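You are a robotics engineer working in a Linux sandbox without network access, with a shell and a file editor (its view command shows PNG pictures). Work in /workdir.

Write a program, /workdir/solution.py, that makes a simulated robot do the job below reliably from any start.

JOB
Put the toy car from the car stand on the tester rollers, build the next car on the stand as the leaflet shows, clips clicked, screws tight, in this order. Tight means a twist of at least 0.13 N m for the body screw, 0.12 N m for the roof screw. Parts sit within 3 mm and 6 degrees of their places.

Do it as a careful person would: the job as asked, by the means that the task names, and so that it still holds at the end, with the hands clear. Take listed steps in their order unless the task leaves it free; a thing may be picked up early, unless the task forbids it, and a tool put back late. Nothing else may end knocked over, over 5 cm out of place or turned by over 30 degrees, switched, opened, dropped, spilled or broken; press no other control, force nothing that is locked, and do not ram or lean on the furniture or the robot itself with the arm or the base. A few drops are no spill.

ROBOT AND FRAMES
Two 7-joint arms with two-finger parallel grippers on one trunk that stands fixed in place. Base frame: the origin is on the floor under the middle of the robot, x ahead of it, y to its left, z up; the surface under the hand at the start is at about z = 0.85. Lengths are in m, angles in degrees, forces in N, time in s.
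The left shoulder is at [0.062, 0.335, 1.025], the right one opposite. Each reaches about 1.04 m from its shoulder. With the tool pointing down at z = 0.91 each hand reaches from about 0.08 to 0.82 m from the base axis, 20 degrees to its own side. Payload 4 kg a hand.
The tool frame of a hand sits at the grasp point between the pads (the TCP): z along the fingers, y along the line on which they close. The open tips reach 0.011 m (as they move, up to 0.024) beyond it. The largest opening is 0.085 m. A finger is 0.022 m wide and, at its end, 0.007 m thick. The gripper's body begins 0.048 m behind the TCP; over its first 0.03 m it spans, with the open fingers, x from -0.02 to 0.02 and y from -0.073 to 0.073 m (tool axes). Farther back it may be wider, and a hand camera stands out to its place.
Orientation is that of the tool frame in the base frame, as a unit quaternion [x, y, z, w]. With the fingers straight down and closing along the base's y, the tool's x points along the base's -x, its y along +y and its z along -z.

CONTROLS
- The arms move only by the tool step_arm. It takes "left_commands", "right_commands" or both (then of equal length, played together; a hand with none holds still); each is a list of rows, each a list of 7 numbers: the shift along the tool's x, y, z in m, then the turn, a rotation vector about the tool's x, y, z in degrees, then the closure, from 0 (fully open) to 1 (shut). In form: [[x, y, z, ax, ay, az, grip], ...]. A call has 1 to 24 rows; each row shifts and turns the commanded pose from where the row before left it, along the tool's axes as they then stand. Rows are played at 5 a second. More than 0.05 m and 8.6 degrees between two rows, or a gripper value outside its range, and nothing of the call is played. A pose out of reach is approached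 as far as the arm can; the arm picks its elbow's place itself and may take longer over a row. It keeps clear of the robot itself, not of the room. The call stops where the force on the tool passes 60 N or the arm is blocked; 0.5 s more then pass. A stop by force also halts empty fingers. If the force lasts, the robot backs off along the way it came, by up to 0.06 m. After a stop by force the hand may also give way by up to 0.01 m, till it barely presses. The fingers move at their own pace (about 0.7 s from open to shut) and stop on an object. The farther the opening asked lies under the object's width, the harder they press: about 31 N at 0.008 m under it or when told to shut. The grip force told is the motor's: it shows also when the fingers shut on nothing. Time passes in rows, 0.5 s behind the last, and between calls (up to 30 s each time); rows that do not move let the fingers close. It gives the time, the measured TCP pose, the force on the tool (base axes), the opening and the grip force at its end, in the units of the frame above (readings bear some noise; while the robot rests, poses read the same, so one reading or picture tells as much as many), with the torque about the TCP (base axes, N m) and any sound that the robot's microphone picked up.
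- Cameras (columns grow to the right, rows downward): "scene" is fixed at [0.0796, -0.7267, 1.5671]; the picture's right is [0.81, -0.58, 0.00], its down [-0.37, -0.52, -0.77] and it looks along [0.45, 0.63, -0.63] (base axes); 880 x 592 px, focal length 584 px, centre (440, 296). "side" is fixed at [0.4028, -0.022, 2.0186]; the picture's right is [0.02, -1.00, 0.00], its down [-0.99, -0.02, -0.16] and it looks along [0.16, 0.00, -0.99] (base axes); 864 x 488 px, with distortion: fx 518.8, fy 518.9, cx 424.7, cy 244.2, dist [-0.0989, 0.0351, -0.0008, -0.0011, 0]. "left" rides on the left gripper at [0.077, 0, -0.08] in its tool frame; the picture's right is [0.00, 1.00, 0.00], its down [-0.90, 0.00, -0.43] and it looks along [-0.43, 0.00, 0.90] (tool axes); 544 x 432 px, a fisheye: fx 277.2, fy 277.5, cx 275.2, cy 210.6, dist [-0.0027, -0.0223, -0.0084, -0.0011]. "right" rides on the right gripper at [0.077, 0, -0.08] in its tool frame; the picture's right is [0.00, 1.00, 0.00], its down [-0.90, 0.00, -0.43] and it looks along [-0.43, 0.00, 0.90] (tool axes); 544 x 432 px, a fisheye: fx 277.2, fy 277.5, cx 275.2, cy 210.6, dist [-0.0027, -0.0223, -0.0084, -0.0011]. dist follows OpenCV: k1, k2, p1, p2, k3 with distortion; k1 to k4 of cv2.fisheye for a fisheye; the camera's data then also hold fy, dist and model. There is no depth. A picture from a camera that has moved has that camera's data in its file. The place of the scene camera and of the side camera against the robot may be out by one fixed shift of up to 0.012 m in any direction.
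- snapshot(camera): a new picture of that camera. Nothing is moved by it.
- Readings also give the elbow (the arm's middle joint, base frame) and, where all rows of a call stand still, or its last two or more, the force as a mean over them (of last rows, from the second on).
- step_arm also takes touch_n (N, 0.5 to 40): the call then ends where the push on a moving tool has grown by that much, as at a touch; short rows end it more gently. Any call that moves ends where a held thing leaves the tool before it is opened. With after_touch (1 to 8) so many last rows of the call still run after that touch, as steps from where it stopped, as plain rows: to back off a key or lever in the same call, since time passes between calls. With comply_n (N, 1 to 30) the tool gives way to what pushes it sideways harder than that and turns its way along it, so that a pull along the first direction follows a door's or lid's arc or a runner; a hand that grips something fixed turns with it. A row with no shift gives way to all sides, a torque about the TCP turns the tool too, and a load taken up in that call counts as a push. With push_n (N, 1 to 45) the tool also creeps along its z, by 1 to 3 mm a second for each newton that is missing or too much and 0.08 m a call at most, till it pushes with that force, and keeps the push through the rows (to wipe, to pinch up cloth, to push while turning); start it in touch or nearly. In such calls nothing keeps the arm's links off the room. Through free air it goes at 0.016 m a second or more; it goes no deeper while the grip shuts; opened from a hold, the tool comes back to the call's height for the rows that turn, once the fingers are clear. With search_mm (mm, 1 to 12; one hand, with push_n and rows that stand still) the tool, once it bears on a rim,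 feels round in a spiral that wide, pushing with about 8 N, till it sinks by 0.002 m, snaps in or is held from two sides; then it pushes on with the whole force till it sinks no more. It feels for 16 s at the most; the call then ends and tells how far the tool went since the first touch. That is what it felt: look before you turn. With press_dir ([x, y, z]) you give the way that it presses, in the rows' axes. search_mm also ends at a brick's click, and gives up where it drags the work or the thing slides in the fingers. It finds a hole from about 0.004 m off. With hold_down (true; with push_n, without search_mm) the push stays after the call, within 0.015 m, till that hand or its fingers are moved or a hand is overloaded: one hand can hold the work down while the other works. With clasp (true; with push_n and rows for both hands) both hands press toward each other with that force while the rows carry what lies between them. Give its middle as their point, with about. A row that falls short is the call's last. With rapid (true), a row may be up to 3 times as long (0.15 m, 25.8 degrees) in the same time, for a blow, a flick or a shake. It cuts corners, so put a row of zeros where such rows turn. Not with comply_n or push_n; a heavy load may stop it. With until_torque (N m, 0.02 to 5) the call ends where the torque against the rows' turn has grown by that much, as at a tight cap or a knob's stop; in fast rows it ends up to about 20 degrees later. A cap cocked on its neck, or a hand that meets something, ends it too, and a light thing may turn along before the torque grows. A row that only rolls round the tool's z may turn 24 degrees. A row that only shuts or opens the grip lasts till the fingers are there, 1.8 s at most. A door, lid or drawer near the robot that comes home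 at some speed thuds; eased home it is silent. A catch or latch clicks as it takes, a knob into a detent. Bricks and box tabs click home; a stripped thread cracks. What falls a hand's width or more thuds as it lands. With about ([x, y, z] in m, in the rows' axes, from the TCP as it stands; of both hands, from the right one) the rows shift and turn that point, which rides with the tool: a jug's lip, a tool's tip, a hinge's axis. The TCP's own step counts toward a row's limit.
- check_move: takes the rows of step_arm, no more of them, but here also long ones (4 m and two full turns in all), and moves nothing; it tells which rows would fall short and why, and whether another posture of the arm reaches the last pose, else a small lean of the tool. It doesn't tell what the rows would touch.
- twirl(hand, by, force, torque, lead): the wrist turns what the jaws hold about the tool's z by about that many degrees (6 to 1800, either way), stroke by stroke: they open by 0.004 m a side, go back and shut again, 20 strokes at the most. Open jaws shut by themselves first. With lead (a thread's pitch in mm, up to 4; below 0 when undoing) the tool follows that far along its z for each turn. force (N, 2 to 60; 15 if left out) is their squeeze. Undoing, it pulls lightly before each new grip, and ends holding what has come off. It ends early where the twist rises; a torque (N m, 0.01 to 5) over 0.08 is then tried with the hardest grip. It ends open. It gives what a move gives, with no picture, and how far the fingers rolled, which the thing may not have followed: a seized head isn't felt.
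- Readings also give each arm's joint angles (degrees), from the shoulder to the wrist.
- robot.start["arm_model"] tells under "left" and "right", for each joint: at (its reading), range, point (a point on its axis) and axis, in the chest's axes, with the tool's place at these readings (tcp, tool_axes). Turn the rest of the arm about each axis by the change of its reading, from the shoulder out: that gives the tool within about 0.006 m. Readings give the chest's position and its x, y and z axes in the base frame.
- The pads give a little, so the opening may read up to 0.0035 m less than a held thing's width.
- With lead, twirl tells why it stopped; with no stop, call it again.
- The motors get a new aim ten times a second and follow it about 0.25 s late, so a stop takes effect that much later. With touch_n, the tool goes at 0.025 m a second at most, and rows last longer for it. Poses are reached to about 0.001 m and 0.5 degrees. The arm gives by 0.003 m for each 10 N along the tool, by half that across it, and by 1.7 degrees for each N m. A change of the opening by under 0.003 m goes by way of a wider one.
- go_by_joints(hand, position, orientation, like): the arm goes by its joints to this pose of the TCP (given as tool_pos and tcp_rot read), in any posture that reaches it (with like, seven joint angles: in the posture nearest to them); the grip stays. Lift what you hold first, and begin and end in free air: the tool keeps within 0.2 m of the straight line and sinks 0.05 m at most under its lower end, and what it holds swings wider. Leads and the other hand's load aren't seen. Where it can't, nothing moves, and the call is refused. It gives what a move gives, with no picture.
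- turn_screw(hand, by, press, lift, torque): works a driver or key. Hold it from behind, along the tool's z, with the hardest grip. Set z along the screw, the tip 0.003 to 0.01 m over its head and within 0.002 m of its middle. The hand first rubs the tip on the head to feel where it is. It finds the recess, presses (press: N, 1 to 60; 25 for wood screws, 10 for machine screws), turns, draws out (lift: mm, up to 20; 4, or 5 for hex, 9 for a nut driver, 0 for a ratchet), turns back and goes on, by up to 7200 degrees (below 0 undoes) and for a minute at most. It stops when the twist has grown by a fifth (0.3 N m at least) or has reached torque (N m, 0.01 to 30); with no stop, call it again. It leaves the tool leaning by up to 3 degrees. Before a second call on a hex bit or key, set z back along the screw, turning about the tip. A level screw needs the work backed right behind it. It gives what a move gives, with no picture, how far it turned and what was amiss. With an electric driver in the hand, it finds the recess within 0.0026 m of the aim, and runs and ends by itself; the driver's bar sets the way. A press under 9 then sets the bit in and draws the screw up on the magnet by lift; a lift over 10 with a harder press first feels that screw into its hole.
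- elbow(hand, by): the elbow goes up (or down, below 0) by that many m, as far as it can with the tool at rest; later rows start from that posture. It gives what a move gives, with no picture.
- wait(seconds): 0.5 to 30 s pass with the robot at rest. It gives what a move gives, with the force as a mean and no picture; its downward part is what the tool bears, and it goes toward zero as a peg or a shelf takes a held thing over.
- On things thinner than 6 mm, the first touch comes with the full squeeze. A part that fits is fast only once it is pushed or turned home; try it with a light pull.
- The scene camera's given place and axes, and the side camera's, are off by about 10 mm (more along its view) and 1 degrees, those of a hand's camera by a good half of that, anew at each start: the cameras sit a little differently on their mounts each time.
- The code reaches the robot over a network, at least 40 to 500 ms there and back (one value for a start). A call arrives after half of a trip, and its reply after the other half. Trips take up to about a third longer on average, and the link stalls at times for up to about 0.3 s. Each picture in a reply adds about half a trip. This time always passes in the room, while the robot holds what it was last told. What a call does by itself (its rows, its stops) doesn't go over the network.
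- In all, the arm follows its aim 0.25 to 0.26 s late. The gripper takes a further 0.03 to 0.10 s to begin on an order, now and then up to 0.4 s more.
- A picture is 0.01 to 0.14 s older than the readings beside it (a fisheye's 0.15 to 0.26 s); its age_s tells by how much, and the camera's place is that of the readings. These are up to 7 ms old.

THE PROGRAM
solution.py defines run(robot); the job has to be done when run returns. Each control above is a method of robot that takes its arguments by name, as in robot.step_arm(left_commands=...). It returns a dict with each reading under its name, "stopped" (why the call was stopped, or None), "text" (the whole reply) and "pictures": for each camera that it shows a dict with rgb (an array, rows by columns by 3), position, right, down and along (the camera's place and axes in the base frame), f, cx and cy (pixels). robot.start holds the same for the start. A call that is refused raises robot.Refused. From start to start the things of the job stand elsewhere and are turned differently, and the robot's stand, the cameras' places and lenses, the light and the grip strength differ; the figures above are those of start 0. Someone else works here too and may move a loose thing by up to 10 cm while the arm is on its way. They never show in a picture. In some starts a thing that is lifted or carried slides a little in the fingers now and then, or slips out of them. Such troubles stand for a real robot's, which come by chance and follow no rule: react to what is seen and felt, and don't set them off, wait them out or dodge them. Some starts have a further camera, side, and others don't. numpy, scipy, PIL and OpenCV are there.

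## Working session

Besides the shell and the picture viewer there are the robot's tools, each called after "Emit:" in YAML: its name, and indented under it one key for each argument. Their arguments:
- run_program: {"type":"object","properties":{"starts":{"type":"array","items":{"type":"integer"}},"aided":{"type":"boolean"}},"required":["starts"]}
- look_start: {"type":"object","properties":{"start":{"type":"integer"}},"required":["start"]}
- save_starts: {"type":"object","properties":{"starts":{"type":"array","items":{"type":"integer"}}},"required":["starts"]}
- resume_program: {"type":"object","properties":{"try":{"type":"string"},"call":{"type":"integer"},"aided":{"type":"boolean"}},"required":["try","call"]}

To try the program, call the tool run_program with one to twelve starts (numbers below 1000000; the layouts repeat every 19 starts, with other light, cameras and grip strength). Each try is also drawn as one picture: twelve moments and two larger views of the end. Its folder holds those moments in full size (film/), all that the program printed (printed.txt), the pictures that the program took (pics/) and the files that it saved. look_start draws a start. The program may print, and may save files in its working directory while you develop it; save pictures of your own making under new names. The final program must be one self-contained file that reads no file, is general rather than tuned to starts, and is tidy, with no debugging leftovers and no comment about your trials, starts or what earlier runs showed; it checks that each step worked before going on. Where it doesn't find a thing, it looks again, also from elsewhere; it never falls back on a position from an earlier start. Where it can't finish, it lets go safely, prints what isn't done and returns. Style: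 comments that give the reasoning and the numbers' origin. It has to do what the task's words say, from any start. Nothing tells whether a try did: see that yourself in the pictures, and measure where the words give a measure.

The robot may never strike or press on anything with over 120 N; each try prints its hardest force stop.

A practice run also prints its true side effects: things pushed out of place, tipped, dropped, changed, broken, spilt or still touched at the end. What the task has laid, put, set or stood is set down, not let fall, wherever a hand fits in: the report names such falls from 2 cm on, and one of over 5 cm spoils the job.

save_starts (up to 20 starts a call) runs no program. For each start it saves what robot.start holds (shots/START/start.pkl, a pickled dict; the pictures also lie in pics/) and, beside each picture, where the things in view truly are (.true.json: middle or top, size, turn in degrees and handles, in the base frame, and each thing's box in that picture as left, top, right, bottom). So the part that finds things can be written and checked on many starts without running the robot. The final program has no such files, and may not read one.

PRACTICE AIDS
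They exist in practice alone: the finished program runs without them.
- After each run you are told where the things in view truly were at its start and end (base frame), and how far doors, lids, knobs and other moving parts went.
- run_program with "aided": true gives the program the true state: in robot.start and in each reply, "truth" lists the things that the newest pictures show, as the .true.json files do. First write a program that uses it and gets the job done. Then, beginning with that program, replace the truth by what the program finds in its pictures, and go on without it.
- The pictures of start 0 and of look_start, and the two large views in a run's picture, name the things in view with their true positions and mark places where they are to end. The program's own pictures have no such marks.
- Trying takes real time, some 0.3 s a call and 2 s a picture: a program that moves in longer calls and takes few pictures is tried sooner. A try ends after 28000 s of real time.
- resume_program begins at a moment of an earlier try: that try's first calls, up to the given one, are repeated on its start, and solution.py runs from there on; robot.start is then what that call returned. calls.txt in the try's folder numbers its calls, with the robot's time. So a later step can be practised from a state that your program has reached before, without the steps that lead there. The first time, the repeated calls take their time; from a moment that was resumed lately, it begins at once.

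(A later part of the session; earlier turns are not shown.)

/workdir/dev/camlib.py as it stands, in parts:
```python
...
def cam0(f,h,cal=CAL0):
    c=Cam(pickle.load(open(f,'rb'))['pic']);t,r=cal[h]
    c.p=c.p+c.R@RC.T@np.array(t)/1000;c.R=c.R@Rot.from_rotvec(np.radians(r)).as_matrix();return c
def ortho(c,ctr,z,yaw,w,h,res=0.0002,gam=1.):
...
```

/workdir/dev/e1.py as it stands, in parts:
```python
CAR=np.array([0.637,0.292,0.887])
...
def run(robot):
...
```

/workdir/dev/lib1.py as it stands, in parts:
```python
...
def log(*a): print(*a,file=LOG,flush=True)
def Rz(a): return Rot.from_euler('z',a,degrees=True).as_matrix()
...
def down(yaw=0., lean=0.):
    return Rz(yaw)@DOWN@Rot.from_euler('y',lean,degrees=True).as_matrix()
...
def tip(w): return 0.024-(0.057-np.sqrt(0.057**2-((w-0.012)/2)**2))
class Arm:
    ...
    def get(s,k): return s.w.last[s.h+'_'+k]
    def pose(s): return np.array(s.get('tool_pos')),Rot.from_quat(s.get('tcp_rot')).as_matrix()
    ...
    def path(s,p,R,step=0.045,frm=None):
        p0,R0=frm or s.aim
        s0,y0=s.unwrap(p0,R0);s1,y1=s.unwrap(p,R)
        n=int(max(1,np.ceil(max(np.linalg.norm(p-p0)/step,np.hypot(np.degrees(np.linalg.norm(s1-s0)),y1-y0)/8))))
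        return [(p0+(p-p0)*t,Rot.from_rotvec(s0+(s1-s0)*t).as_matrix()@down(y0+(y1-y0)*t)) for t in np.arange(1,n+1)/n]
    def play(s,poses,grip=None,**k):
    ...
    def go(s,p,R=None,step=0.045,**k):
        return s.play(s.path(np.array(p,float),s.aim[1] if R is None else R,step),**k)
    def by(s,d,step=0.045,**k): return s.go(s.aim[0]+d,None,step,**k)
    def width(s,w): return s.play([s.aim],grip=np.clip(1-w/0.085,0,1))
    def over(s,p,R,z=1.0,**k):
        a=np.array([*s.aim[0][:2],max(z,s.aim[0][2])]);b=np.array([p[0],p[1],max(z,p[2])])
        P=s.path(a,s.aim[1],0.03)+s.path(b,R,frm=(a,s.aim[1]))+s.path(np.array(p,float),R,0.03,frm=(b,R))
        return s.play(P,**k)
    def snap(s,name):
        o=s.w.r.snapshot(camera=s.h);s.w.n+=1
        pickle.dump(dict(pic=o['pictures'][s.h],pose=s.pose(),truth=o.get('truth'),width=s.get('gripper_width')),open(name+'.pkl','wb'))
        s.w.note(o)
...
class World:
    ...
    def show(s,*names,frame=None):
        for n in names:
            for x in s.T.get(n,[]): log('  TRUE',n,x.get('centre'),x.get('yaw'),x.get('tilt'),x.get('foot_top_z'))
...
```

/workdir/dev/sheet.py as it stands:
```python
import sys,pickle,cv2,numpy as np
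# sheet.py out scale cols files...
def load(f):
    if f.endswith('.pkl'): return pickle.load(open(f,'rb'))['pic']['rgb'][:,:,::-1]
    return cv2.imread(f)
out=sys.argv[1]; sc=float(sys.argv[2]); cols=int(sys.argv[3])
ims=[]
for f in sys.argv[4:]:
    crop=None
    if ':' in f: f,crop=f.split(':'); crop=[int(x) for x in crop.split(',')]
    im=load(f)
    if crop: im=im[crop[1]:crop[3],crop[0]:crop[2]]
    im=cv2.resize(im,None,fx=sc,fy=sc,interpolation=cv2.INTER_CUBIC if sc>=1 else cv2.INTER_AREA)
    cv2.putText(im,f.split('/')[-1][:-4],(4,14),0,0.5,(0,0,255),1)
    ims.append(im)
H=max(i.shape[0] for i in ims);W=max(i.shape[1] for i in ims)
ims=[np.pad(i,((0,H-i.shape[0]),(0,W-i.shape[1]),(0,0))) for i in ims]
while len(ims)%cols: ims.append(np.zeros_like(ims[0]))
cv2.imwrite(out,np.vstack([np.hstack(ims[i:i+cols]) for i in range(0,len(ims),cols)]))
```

```bash
cd /workdir; D=runs/006_start10; sed -n '13,70p' $D/log.txt | grep -v "F \[[^]]*\] T [^w]*w 85.[0-9] 0.[0-9]$" | cut -c1-250; python3 -c "
import sys; sys.path.insert(0,'dev'); import ba; ba.run('$D','left')" | head -3;  python3 dev/sheet.py dev/a.png 1.0 3 $D/{old_front,tester_a,at,lift,over,rel}.pkl
```

```text
#25 l step {'touch_n': 3} [419.9 421.4 860.7] yaw-179.9 [-0.1 -0.3] F [-0.5, 0.0, -0.4] T [0.0, 0.0, -0.02] w 85.1 0.5 stopped in row 13 (left hand): the force on the tool changed by as much as was asked; the commanded pose now lies on the row's line
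#27 l step  [419.7 420.  881.7] yaw180.0 [-0.1 -0.3] F [-0.4, -0.2, 0.2] T [0.01, -0.02, -0.01] w 60.4 0.1
#28 l step {'touch_n': 3} [419.9 420.1 868.9] yaw180.0 [-0.1 -0.3] F [0.0, 0.0, 0.7] T [0.03, 0.0, -0.03] w 60.4 0.5 stopped in row 9 (left hand): the force on the tool changed by as much as was asked; the commanded pose now lies on the row's line, a
#29 l step  [420.5 419.3 880.7] yaw180.0 [-0.1 -0.3] F [0.8, -0.1, 0.8] T [0.0, -0.03, 0.01] w 60.4 0.0
#30 l step  [420.4 419.3 881.2] yaw180.0 [-0.1 -0.3] F [0.8, -0.2, 0.3] T [0.01, -0.01, 0.01] w 40.5 0.1
#31 l step {'touch_n': 3} [420.2 419.  872.5] yaw180.0 [-0.1 -0.3] F [0.2, -0.8, 0.7] T [0.01, -0.02, 0.03] w 40.5 0.0 stopped in row 7 (left hand): the force on the tool changed by as much as was asked; the commanded pose now lies on the row's line,
#32 l step  [419.9 421.2 882.7] yaw180.0 [-0.1 -0.3] F [0.5, 0.1, 0.3] T [-0.03, 0.04, -0.02] w 40.5 0.0
#33 l step  [419.9 421.2 882.6] yaw180.0 [-0.1 -0.3] F [0.3, 0.6, -0.5] T [0.05, -0.04, 0.0] w 20.1 0.1
#34 l step {'touch_n': 3} [419.6 420.3 874.3] yaw180.0 [-0.1 -0.3] F [-0.3, 0.4, 0.8] T [0.01, -0.01, -0.01] w 20.1 0.1 stopped in row 6 (left hand): the force on the tool changed by as much as was asked; the commanded pose now lies on the row's line
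#35 l step  [420.5 419.4 882.1] yaw180.0 [-0.1 -0.3] F [-1.1, -0.1, -0.1] T [0.02, -0.06, -0.03] w 20.1 0.1
#36 l step  [420.9 419.6 882.4] yaw180.0 [-0.1 -0.3] F [-0.1, -1.6, -0.9] T [-0.02, 0.01, 0.0] w 0.1 27.7
#37 l step {'touch_n': 3} [420.2 419.6 873.9] yaw180.0 [-0.1 -0.3] F [0.4, 0.5, 0.4] T [-0.02, 0.01, -0.02] w 0.1 28.0 stopped in row 6 (left hand): the force on the tool changed by as much as was asked; the commanded pose now lies on the row's line,
#59 r step  [645.8 309.3 948.6] yaw-124.9 [ 37.3 -25.9] F [-0.8, -0.4, 2.2] T [0.0, -0.03, -0.04] w 56.2 37.2
#61 r step  [ 644.4  307.5 1006.7] yaw-124.9 [ 37.  -25.8] F [0.2, 0.2, -1.0] T [0.02, -0.01, 0.0] w 56.2 37.2
  TRUE toy car [0.634, 0.293, 0.973] -34.0 0 [0.945, 1.0]
#63 r wait {'seconds': 1} [ 644.7  307.5 1006.9] yaw-124.9 [ 37.  -25.8] F [-0.5, -0.7, -1.9] T [-0.01, 0.01, -0.01] w 56.2 37.5
#64 r step  [ 852.8  -12.3 1030.1] yaw-179.6 [  0.3 -45. ] F [0.5, 0.1, -2.3] T [0.0, -0.03, -0.01] w 56.2 36.9
  TRUE toy car [0.834, -0.013, 0.997] -89.0 0 [0.969, 1.024]
#66 r step {'touch_n': 3} [852.8 -12.8 968. ] yaw-180.0 [  0.4 -45.4] F [0.7, 0.5, -0.3] T [0.03, -0.02, -0.02] w 56.2 36.3 stopped in row 24 (right hand): the force on the tool changed by as much as was asked; the commanded pose now lies on the row'
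  TRUE toy car [0.835, -0.013, 0.934] -89.0 0 [0.907, 0.962]
#68 r step  [852.  -12.6 968.1] yaw-179.9 [  0.2 -44.9] F [0.3, -1.3, 0.2] T [-0.02, 0.01, -0.01] w 75.3 0.2
#69 r step  [ 852.1  -12.7 1027.9] yaw-179.9 [  0.2 -44.9] F [0.0, 0.0, 0.1] T [-0.01, -0.01, -0.01] w 75.3 0.0
  TRUE toy car [0.834, -0.013, 0.934] -89.0 0 [0.907, 0.962]
#71 r step  [ 450.8  -98.2 1152.3] yaw-179.8 [-0.3  0.1] F [0.7, -1.0, 0.5] T [0.03, -0.03, -0.02] w 75.3 0.2
#72 r step  [ 298.1 -549.3 1155. ] yaw-120.1 [-0.3  0.5] F [-0.1, 0.7, 0.3] T [0.02, 0.02, 0.0] w 75.3 0.2
tart10 left cam 1311 med 0.292 dt(tool axes) [ 4.77  5.46 -1.25] dr [-0.21 -0.17  0.26]
tart10 left tool 1311 med 0.287 dt(tool axes) [ 4.64  5.68 -0.88] dr [-0.24 -0.2   0.36]
tart10 left free 1311 med 0.163 dt(tool axes) [ 4.73  5.51 -0.67] dr [-0.22 -0.17  0.41]
```

View /workdir/dev/a.png

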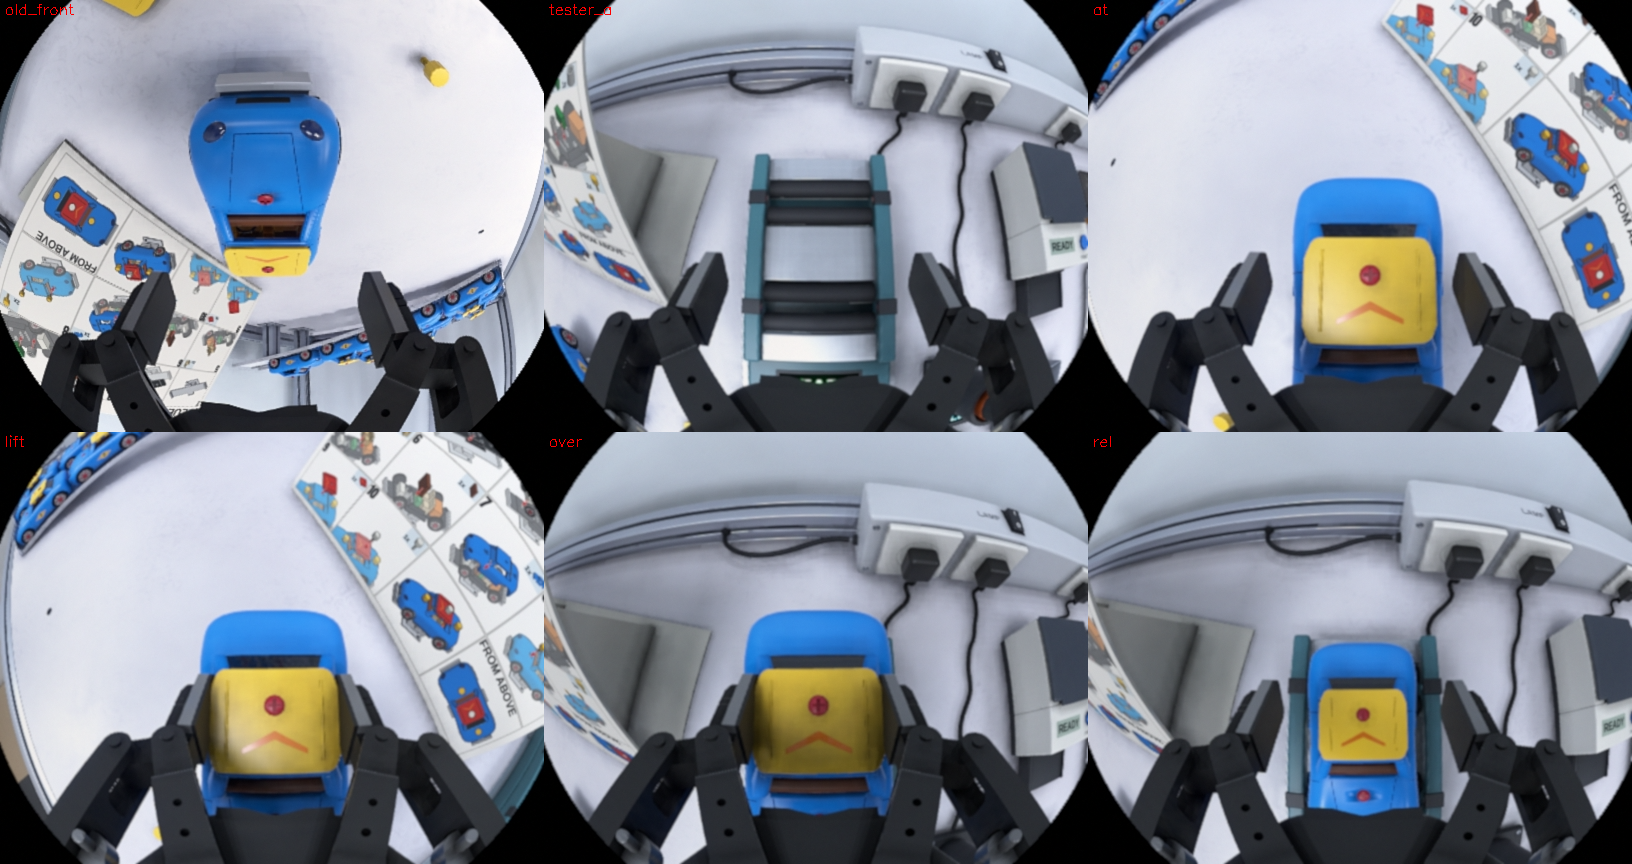

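```bash
cd /workdir/dev; grep -E "^#5[5-8]" ../runs/006_start10/log.txt | cut -c1-200
cat >> camlib.py <<'E'
CAL10={'left':([4.75,5.5,-1.0],[-.21,-.17,.3]),'right':([0,0,0],[0,0,0])}
E
python3 -c "
from camlib import *
D='../runs/006_start10/'
r=0.00025
ims=[ortho(cam0(D+n+'.pkl','left',CAL10),(0.637,0.292),0.887,-35,0.2,0.11,r) for n in ['stand_top','stand_b','stand_a','stand_c']]
cv2.imwrite('a.png',np.vstack([np.hstack(ims[:2]),np.hstack(ims[2:])]))
"
```

```text
#55 r step  [646.  309.8 999.3] yaw-124.8 [ 37.  -25.8] F [0.5, 0.3, 0.9] T [-0.04, 0.05, 0.05] w 85.2 0.1
#57 r step {'touch_n': 5} [645.4 309.6 946.1] yaw-124.9 [ 37.1 -25.9] F [-0.6, -0.1, -0.4] T [-0.01, -0.01, 0.03] w 85.2 0.1
```

View /workdir/dev/a.png

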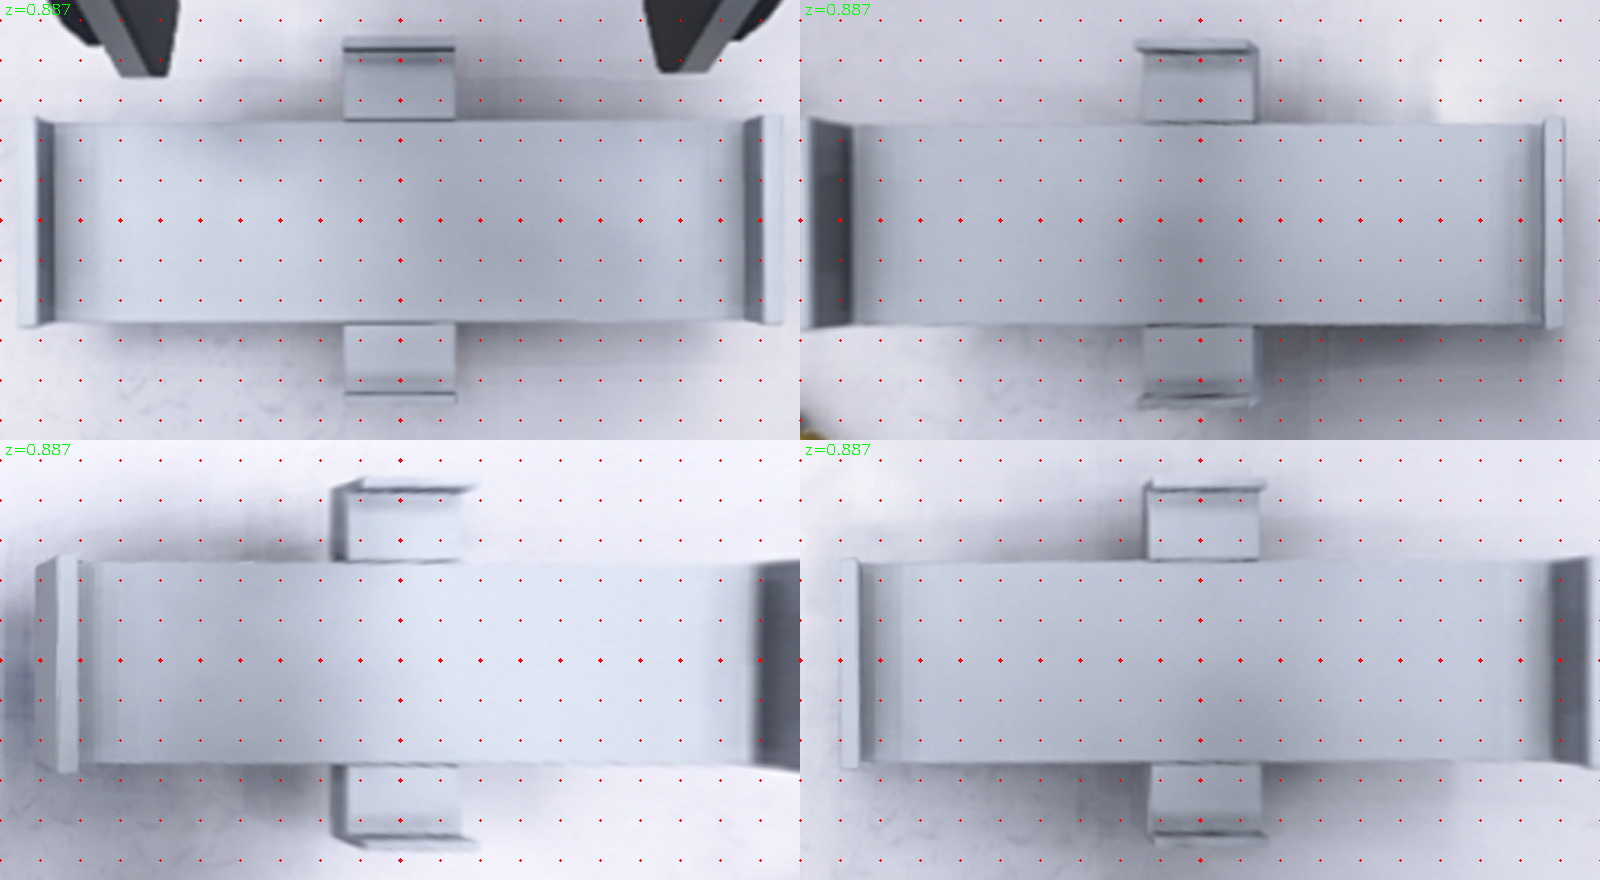

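```bash
cd /workdir
cat >> dev/lib1.py <<'E'
def fine(A,p,R,tol=0.0004,n=5):
    A.go(p,R,0.02)
    for i in range(n):
        q,Q=A.pose();e=p-q
        if np.linalg.norm(e[:2])<tol: break
        A.go(A.aim[0]+e*[1,1,0],None)
def pick(A,pos,pyaw,gy,w,tipz,off=(0,0),name='x',extra=0.014):
    R=down(pyaw+gy);p=np.array(pos)+Rz(pyaw)@[off[0]/1e3,off[1]/1e3,tipz/1e3+tip(w/1e3)]
    A.g=max(0,1-(w/1e3+extra)/0.085)
    A.over(p+[0,0,0.045],R,0.975);A.snap(name+'_pre')
    A.go(p+[0,0,0.003],R,0.01,touch_n=6);fine(A,p,R)
    A.width(0);q=A.pose()[0];A.snap(name+'_grip')
    A.by([0,0,0.05],0.015)
    return Rz(pyaw).T@(q-pos)
def place(A,goal,pyaw,gy,hold,name,above=0.014,push=15,err=(0,0),search=None):
    R=down(pyaw+gy);p=goal+Rz(pyaw)@(hold+[err[0]/1e3,err[1]/1e3,0])
    log('GOAL',name,p*1000)
    A.over(p+[0,0,above+0.02],R,0.985);fine(A,p+[0,0,above],R);A.snap(name+'_hover')
    A.by([0,0,-above-0.004],0.0015,touch_n=4)
    if push: A.play([A.aim]*6,push_n=push,**({'search_mm':search} if search else {}))
    A.snap(name+'_in')
    A.width(A.get('gripper_width')+0.008);A.by([0,0,0.06],0.015);A.snap(name+'_out')
E
cat > dev/e1.py <<'E'
CAR=np.array([0.637,0.292,0.887])
def C(x,y,z): return CAR+Rz(-35)@np.array([x,y,z])/1000
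def run(robot):
    w=World(robot,84);L,R=w.L,w.R
    h=pick(L,[0.399,0.085,0.864],0,90,58,3.5,(0,1.5),'chassis',0.016)
    place(L,C(0.3,0,0),-35,90,h,'chassis',push=0);w.show('chassis')
    h=pick(L,[0.489,-0.075,0.869],0,90,36,8,(0,0),'motor',0.01)
    # show the underside to the other hand
    L.over([0.45,0.08,1.1],down(90),1.1);L.go([0.45,0.0,1.1],down(90,60))
    R.go([0.35,-0.35,1.1],down(-120));R.go([0.45,-0.13,1.08],down(-270,50));R.snap('motor_under')
    R.go([0.35,-0.35,1.1],down(-120));L.go([0.45,0.08,1.1],down(90))
    place(L,C(0.3,47.3-4,4),-35,90,h,'motor');w.show('motor axle','chassis')
E
cat dev/lib1.py dev/e1.py > solution.py
```

```text
(no output)
```

Emit:
resume_program:
  try: "006_start10"
  call: 84
  aided: true

```text
start 10: the program ran to its end; ended at 222 s after 56 calls; force stops 0; side effects: coupe motor is still touched; coupe motor left is still touched; coupe motor right is still touched; picture: runs/007_start10/film.png
truly, at the start (base frame, m): toy car middle [0.637, 0.292, 0.915], turned -35.0 degrees; tester rollers top [0.835, -0.015, 0.899], turned -90.0 degrees; chassis middle [0.399, 0.085, 0.878], turned 0.0 degrees; ballast weight middle [0.41, -0.119, 0.862], turned 65.0 degrees; body shell middle [0.491, -0.215, 0.88], turned 0.0 degrees; front axle middle [0.489, -0.01, 0.878], turned 0.0 degrees; motor axle middle [0.489, -0.075, 0.879], turned 0.0 degrees; dashboard middle [0.332, -0.286, 0.867], turned 73.0 degrees; horn unit middle [0.394, -0.043, 0.862], turned -51.0 degrees; bucket seat middle [0.319, -0.087, 0.867], turned -62.0 degrees; bucket seat middle [0.324, -0.18, 0.867], turned -28.0 degrees; roof panel middle [0.399, -0.273, 0.869], turned 0.0 degrees; body screw middle [0.493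, 0.278, 0.864], turned -23.0 degrees; body screw middle [0.523, 0.054, 0.868], turned 85.0 degrees; roof screw middle [0.328, 0.119, 0.864], turned 10.0 degrees; direction switch middle [0.665, -0.165, 1.039], slid to -0.005 (shut -0.005, open 0.005)
truly, at the end (base frame, m): toy car middle [0.834, -0.013, 0.934], turned -89.0 degrees; tester rollers top [0.835, -0.015, 0.899], turned -90.0 degrees; chassis middle [0.639, 0.292, 0.902], turned -35.0 degrees; ballast weight middle [0.41, -0.119, 0.862], turned 65.0 degrees; body shell middle [0.491, -0.215, 0.88], turned 0.0 degrees; front axle middle [0.489, -0.01, 0.878], turned 0.0 degrees; motor axle middle [0.663, 0.327, 0.96], turned -35.0 degrees; dashboard middle [0.332, -0.286, 0.867], turned 73.0 degrees; horn unit middle [0.394, -0.043, 0.862], turned -51.0 degrees; bucket seat middle [0.319, -0.087, 0.867], turned -62.0 degrees; bucket seat middle [0.324, -0.18, 0.867], turned -28.0 degrees; roof panel middle [0.399, -0.273, 0.869], turned 0.0 degrees; body screw middle [0.493, 0.278, 0.864], turned -23.0 degrees; body screw middle [0.523, 0.054, 0.868], turned 85.0 degrees; roof screw middle [0.328, 0.119, 0.864], turned 10.0 degrees; motor axle left wheel middle [0.695, 0.309, 0.954], turned to -2.0 degrees (shut 0.0, open 360.0)
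truly, parts that move: direction switch slides from -5 (shut) to 5 (open) mm: -5 at the start, -5 to -5 on the way, -5 at the end; front axle left wheel turns from 0 (shut) to 360 (open) degrees: 0 at the start, 0 to 0 on the way, 0 at the end; motor axle left wheel turns from 0 (shut) to 360 (open) degrees: 0 at the start, -3.1 to 0 on the way, -2 at the end; front axle right wheel turns from 0 (shut) to 360 (open) degrees: 0 at the start, 0 to 0 on the way, -0 at the end; front right wheel turns from 0 (shut) to 360 (open) degrees: -0 at the start, -0 to -0 on the way, -0 at the end; second test roller turns from 0 (shut) to 360 (open) degrees: 0 at the start, 0 to 0 on the way, 0 at the end; third test roller turns from 0 (shut) to 360 (open) degrees: 0 at the start, 0 to 0 on the way, 0 at the end; motor axle right wheel turns from 0 (shut) to 360 (open) degrees: -0 at the start, -2.3 to 3.2 on the way, -2.1 at the end
```

```bash
cd /workdir; cat > dev/lg.sh <<'E'
#!/bin/bash
sed -E 's/stopped in row [0-9]+ \((left|right) hand\): the force on the tool changed by as much as was asked; the commanded pose now lies on the row.s line[^.]*\.?/TOUCH/; s/ T \[[^]]*\]//; s/ step / /' $1/log.txt | cut -c1-${2:-230}
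E
chmod +x dev/lg.sh; D=runs/007_start10; dev/lg.sh $D;  python3 dev/sheet.py dev/a.png 1.0 3 $D/{chassis_grip,chassis_in,motor_grip,motor_under,motor_hover,motor_in}.pkl
```

```text
#85 l  [397.4  84.9 929.4] yaw90.1 [0.3 0. ] F [-0.2, 0.8, -0.3] w 74.6 0.1
#87 l {'touch_n': 6} [398.1  86.6 889.9] yaw90.2 [0.2 0. ] F [0.0, -0.9, 0.8] w 74.6 0.0
#88 l  [397.6  87.8 886.7] yaw90.2 [0.2 0. ] F [-1.1, -0.8, -0.1] w 74.6 0.0
#89 l  [399.7  86.1 887. ] yaw90.2 [ 0.2 -0.1] F [-0.8, -0.4, -0.1] w 74.6 0.1
#90 l  [398.4  85.9 886.6] yaw90.2 [0.2 0. ] F [0.2, 0.0, 0.5] w 74.6 0.1
#91 l  [399.4  86.5 886. ] yaw90.2 [0.2 0. ] F [0.0, 0.2, 0.7] w 74.6 0.1
#92 l  [399.6  86.2 886.6] yaw90.2 [ 0.2 -0.1] F [0.5, -0.4, 0.1] w 56.9 37.5
#94 l  [399.3  86.9 937. ] yaw90.2 [ 0.2 -0.1] F [0.4, -0.1, -1.0] w 56.9 36.9
GOAL chassis [638.4 292.5 909.6]
#95 l  [637.1 292.1 942.5] yaw55.3 [ 0.1 -0.1] F [-0.4, -0.7, 0.7] w 56.9 37.5
#96 l  [636.8 292.8 922.5] yaw55.3 [0. 0.] F [-0.7, 0.1, -0.1] w 56.9 37.8
#97 l  [638.  292.8 922.7] yaw55.3 [0. 0.] F [0.4, 0.1, -0.2] w 56.9 37.4
#98 l  [638.  292.7 922.6] yaw55.3 [0. 0.] F [0.1, -0.5, -1.0] w 56.9 36.7
#99 l  [639.4 292.1 923.5] yaw55.3 [0. 0.] F [1.0, -0.8, -0.9] w 56.9 37.4
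#100 l  [637.9 292.9 923.2] yaw55.3 [0. 0.] F [0.1, 0.4, -0.5] w 56.9 37.4
#101 l  [638.4 291.5 922.9] yaw55.3 [0. 0.] F [0.3, -0.7, 0.3] w 56.9 37.0
#103 l {'touch_n': 4} [639.3 292.5 910.2] yaw55.3 [ 0.1 -0.1] F [-0.4, -0.4, 0.4] w 56.9 37.4 TOUCH
#105 l  [639.3 292.5 910.3] yaw55.3 [ 0.1 -0.1] F [0.0, -0.4, -0.2] w 65.6 0.0
#106 l  [638.9 293.3 970.7] yaw55.3 [ 0.1 -0.1] F [0.7, -0.1, -0.4] w 65.6 0.0
  TRUE chassis [0.638, 0.291, 0.902] -35.0 0 [0.887, 0.916]
#108 l  [488.5 -73.7 944.9] yaw90.2 [-0.   0.2] F [0.7, 0.1, 0.0] w 45.6 0.1
#110 l {'touch_n': 6} [487.7 -74.8 905.7] yaw90.2 [-0.1  0.1] F [1.6, -0.1, 2.1] w 45.6 0.1
#111 l  [487.7 -75.2 905.4] yaw90.2 [-0.2 -0. ] F [-0.7, -0.5, 6.3] w 45.6 0.1
#112 l  [487.9 -75.3 905.4] yaw90.0 [-0.2  0.1] F [-1.5, 0.9, 7.9] w 45.6 0.0
#113 l  [488.  -76.2 905.3] yaw90.0 [-0.2  0.1] F [-2.1, -0.2, 9.2] w 46.0 1.7
#114 l  [488.3 -75.  905.2] yaw89.9 [-0.2  0.2] F [-4.0, 0.0, 9.2] w 46.2 1.8
#115 l  [489.  -75.6 905.5] yaw89.9 [-0.2  0.3] F [-4.6, 0.5, 9.0] w 46.2 2.4
#116 l  [488.9 -74.5 905.6] yaw89.9 [-0.2  0.2] F [-3.6, 0.0, 8.1] w 46.3 1.9
#117 l  [491.4 -73.5 903.7] yaw89.7 [0.  0.2] F [-0.5, 0.7, 6.3] w 36.0 38.1
#119 l  [491.6 -72.4 951.1] yaw89.8 [0.  0.2] F [-0.1, 0.0, -0.4] w 36.0 37.8
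#120 l  [ 450.2   79.5 1099.3] yaw89.8 [0.  0.2] F [0.1, -0.2, -0.3] w 36.0 37.8
#121 l  [ 449.7    1.2 1100.7] yaw90.0 [-59.8   0.3] F [0.3, -0.1, -0.6] w 36.0 38.0
#122 r  [ 347.3 -348.9 1095.9] yaw-119.9 [-0.2  0. ] F [1.2, -0.9, 0.1] w 75.4 0.0
#123 r  [ 435.6 -161.  1082.5] yaw110.8 [-43.1  -0.1] F [0.1, -0.4, 0.8] w 75.4 0.1 right hand out of reach, approached as far as the arm can: row 18 (row 18: the arm would meet the other arm; short by 0.01 m and 6.0 degrees)
#125 r  [ 351.5 -350.3 1100. ] yaw-119.9 [ 0.1 -0.2] F [0.7, 0.7, 0.1] w 75.4 0.1
#126 l  [ 449.7   80.7 1100.5] yaw89.7 [0. 0.] F [0.4, -0.9, 0.7] w 36.0 37.5
GOAL motor [664.9 327.1 925.7]
#127 l  [666.1 326.1 959.3] yaw55.2 [0.2 0.2] F [-0.4, -0.5, -0.1] w 36.0 37.8
#128 l  [664.4 326.3 940.1] yaw55.2 [-0.   0.3] F [-0.8, 1.7, -0.3] w 36.0 38.0
#129 l  [665.4 326.8 939.8] yaw55.2 [-0.   0.3] F [0.2, -0.2, -0.6] w 36.0 38.1
#130 l  [664.9 327.8 939.9] yaw55.2 [-0.   0.3] F [0.9, -0.8, -0.7] w 36.0 37.4
#131 l  [664.2 327.3 939.8] yaw55.2 [-0.   0.3] F [-0.3, -0.2, -0.5] w 36.0 37.3
#132 l  [665.2 327.7 939.6] yaw55.2 [-0.   0.3] F [0.2, -0.8, -1.2] w 36.0 37.9
#133 l  [665.5 326.9 939.2] yaw55.2 [-0.1  0.4] F [-0.4, 1.0, -0.9] w 36.0 37.5
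#135 l {'touch_n': 4} [665.3 327.2 935.2] yaw55.2 [-0.   0.3] F [-0.7, 0.5, 1.4] w 36.0 38.2 TOUCH
#136 l {'push_n': 15} [665.7 327.3 935. ] yaw55.2 [ 0.1 -0.1] F [-4.0, 0.5, 14.4] w 36.0 37.6
#138 l  [666.  327.2 934.4] yaw55.2 [ 0.2 -0.3] F [-0.1, 0.4, 0.1] w 43.1 0.1
#139 l  [663.6 327.6 984. ] yaw54.7 [-0.1  0.2] F [0.4, -1.0, -0.1] w 43.1 0.0
  TRUE motor axle [0.663, 0.327, 0.96] -35.0 1 [0.95, 0.97]
  TRUE chassis [0.639, 0.292, 0.902] -35.0 0 [0.887, 0.916]
```

View /workdir/dev/a.png

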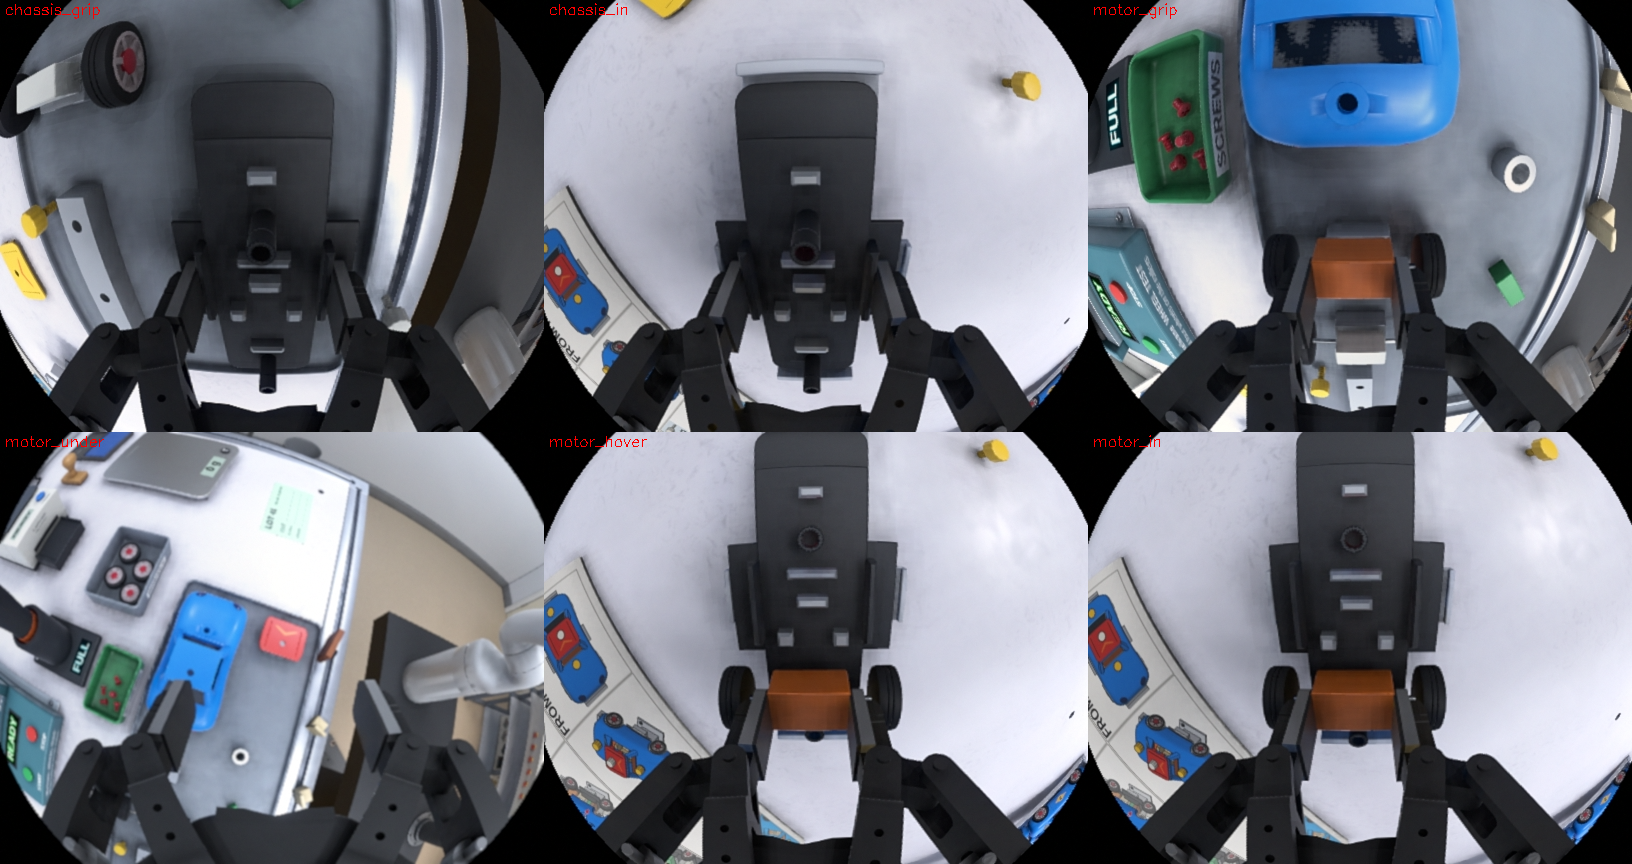

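```bash
cd /workdir
cat > dev/e1.py <<'E'
CAR=np.array([0.637,0.292,0.887])
def C(x,y,z): return CAR+Rz(-35)@np.array([x,y,z])/1000
def under(w,name):
    L,R=w.L,w.R
    L.over([0.45,0.2,1.1],down(90),1.1);L.go([0.45,0.12,1.12],down(90,90))
    R.snap(name+'_under')
    L.go([0.45,0.2,1.1],down(90))
def run(robot):
    w=World(robot,107);L,R=w.L,w.R
    R.go([0.35,-0.35,1.15],down(-120));R.go([0.45,-0.15,1.2],down(90));R.go([0.45,0.055,1.16],down(90,-65))
    h=pick(L,[0.489,-0.075,0.869],0,90,36,13,(0,0),'motor',0.007)
    under(w,'motor')
    place(L,C(1,47.3,4),-35,90,h,'motor');w.show('motor axle','chassis')
    h=pick(L,[0.489,-0.01,0.869],0,90,30,10,(0,0),'front',0.008)
    under(w,'front')
    place(L,C(1,-48.3,4),-35,90,h,'front');w.show('front axle','chassis')
    h=pick(L,[0.394,-0.043,0.854],-51,90,30,5,(0,0),'horn',0.01)
    under(w,'horn')
    place(L,C(1,1,4),-35,90,h,'horn');w.show('horn unit','chassis')
E
sed -i 's/A.width(A.get(.gripper_width.)+0.008)/A.width(A.get("gripper_width")+0.006)/; s/n=5):/n=2):/; s/A.over(p+\[0,0,0.045\],R,0.975)/A.over(p+[0,0,0.045],R,0.96)/' dev/lib1.py
sed -i 's/    R.go(\[0.35,-0.35,1.15\],down(-120));R.go(\[0.45,-0.15,1.2\],down(90));R.go(\[0.45,0.055,1.16\],down(90,-65))/    pass/' dev/e1.py
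sed -i "s/    R.snap(name+'_under')/    R.go([0.35,-0.4,1.2],down(90));R.go([0.45,-0.1,1.16],down(90,-65));R.go([0.45,0.06,1.16]);R.snap(name+'_under');R.go([0.45,-0.1,1.16]);R.go([0.35,-0.5,1.2],down(90))/" dev/e1.py
cat dev/lib1.py dev/e1.py > solution.py
```

```text
(no output)
```

Emit:
resume_program:
  try: "007_start10"
  call: 107
  aided: true

```text
start 10: the program ran to its end; ended at 314 s after 87 calls; force stops 0; side effects: coupe chassis is still touched; picture: runs/008_start10/film.png
truly, at the start (base frame, m): toy car middle [0.637, 0.292, 0.915], turned -35.0 degrees; tester rollers top [0.835, -0.015, 0.899], turned -90.0 degrees; chassis middle [0.399, 0.085, 0.878], turned 0.0 degrees; ballast weight middle [0.41, -0.119, 0.862], turned 65.0 degrees; body shell middle [0.491, -0.215, 0.88], turned 0.0 degrees; front axle middle [0.489, -0.01, 0.878], turned 0.0 degrees; motor axle middle [0.489, -0.075, 0.879], turned 0.0 degrees; dashboard middle [0.332, -0.286, 0.867], turned 73.0 degrees; horn unit middle [0.394, -0.043, 0.862], turned -51.0 degrees; bucket seat middle [0.319, -0.087, 0.867], turned -62.0 degrees; bucket seat middle [0.324, -0.18, 0.867], turned -28.0 degrees; roof panel middle [0.399, -0.273, 0.869], turned 0.0 degrees; body screw middle [0.493, 0.278, 0.864], turned -23.0 degrees; body screw middle [0.523, 0.054, 0.868], turned 85.0 degrees; roof screw middle [0.328, 0.119, 0.864], turned 10.0 degrees; direction switch middle [0.665, -0.165, 1.039], slid to -0.005 (shut -0.005, open 0.005)
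truly, at the end (base frame, m): toy car middle [0.834, -0.013, 0.934], turned -89.0 degrees; tester rollers top [0.835, -0.015, 0.899], turned -90.0 degrees; chassis middle [0.636, 0.292, 0.951], turned -35.0 degrees; ballast weight middle [0.41, -0.119, 0.862], turned 65.0 degrees; body shell middle [0.491, -0.215, 0.88], turned 0.0 degrees; front axle middle [0.608, 0.252, 0.952], turned -36.0 degrees; motor axle middle [0.663, 0.33, 0.952], turned -35.0 degrees; dashboard middle [0.332, -0.286, 0.867], turned 73.0 degrees; horn unit middle [0.637, 0.292, 0.951], turned -35.0 degrees; bucket seat middle [0.319, -0.087, 0.867], turned -62.0 degrees; bucket seat middle [0.324, -0.18, 0.867], turned -28.0 degrees; roof panel middle [0.399, -0.273, 0.869], turned 0.0 degrees; body screw middle [0.493, 0.278, 0.864], turned -23.0 degrees; body screw middle [0.523, 0.054, 0.868], turned 85.0 degrees; roof screw middle [0.328, 0.119, 0.864], turned 10.0 degrees; front axle left wheel middle [0.638, 0.23, 0.947], turned to 3.8 degrees (shut 0.0, open 360.0)
truly, parts that move: direction switch slides from -5 (shut) to 5 (open) mm: -5 at the start, -5 to -5 on the way, -5 at the end; front axle right wheel turns from 0 (shut) to 360 (open) degrees: 0 at the start, 0 to 1.1 on the way, 1.1 at the end; motor axle left wheel turns from 0 (shut) to 360 (open) degrees: -0 at the start, -0.4 to -0 on the way, -0.4 at the end; motor axle right wheel turns from 0 (shut) to 360 (open) degrees: -0 at the start, -1 to 2.2 on the way, 2.2 at the end; front axle left wheel turns from 0 (shut) to 360 (open) degrees: 0 at the start, -1 to 3.8 on the way, 3.8 at the end
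```

```bash
cd /workdir; D=runs/008_start10; dev/lg.sh $D | grep -E "GOAL|TRUE|touch|push|reach|sound|click" ; dev/lg.sh $D | tail -7;  python3 dev/sheet.py dev/a.png 1.6 3 $D/{motor_under,front_under,horn_under}.pkl:100,60,440,300 $D/{motor_in,front_in,horn_in}.pkl:100,130,440,400
```

```text
#110 l {'touch_n': 6} [487.3 -75.5 907.8] yaw89.8 [-0.1  0.4] F [0.0, -0.6, 0.0] w 43.0 0.0
GOAL motor [665.6 328.9 928.3]
#131 l {'touch_n': 4} [665.7 329.5 930.2] yaw54.9 [0.2 0.2] F [0.1, 0.2, 0.2] w 36.1 37.9 heard: snap TOUCH
#132 l {'push_n': 15} [665.8 329.7 930. ] yaw54.8 [-0.1 -0.1] F [-3.8, 0.4, 16.0] w 36.1 38.2
  TRUE motor axle [0.667, 0.331, 0.903] -35.0 0 [0.893, 0.913]
  TRUE chassis [0.639, 0.293, 0.902] -36.0 0 [0.887, 0.916]
#139 l {'touch_n': 6} [491.6  -9.6 905.5] yaw90.2 [0.1 0.1] F [0.9, -0.4, 1.3] w 38.0 0.3 TOUCH
GOAL front [608.1 253.2 925.2]
#160 l {'touch_n': 4} [607.8 254.4 934.5] yaw54.8 [0.1 0.3] F [0.2, 0.5, 0.4] w 29.9 36.0 TOUCH
#161 l {'push_n': 15} [608.3 254.  934.1] yaw54.8 [-0.  -0.4] F [-1.0, 1.1, 14.1] w 29.9 36.3
  TRUE front axle [0.611, 0.253, 0.903] -36.0 0 [0.894, 0.912]
  TRUE chassis [0.639, 0.293, 0.902] -36.0 0 [0.887, 0.916]
#168 l {'touch_n': 6} [394.4 -44.1 876.7] yaw39.2 [0.2 0.8] F [0.7, 0.0, 1.1] w 40.3 0.1
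GOAL horn [637.  293.  914.6]
#189 l {'touch_n': 4} [637.  292.6 920. ] yaw55.2 [-0.1  0.5] F [0.3, -0.2, 1.5] w 29.9 38.0 TOUCH
#190 l {'push_n': 15} [637.3 292.3 919.8] yaw55.2 [0.1 0.1] F [-2.5, -0.2, 16.3] w 29.9 37.6
  TRUE horn unit [0.637, 0.292, 0.951] -35.0 0 [0.943, 0.959]
  TRUE chassis [0.636, 0.292, 0.951] -35.0 0 [0.936, 0.965]
#187 l  [637.6 293.3 923.5] yaw55.3 [-0.   0.3] F [0.7, 0.6, 7.3] w 29.9 37.8
#189 l {'touch_n': 4} [637.  292.6 920. ] yaw55.2 [-0.1  0.5] F [0.3, -0.2, 1.5] w 29.9 38.0 TOUCH
#190 l {'push_n': 15} [637.3 292.3 919.8] yaw55.2 [0.1 0.1] F [-2.5, -0.2, 16.3] w 29.9 37.6
#192 l  [638.  292.5 919.8] yaw55.2 [ 0.1 -0.1] F [-0.3, 0.2, 1.4] w 35.5 0.0
#193 l  [636.3 292.1 968.7] yaw55.2 [-0.1  0.5] F [0.9, 0.9, -1.7] w 35.5 0.0
  TRUE horn unit [0.637, 0.292, 0.951] -35.0 0 [0.943, 0.959]
  TRUE chassis [0.636, 0.292, 0.951] -35.0 0 [0.936, 0.965]
```

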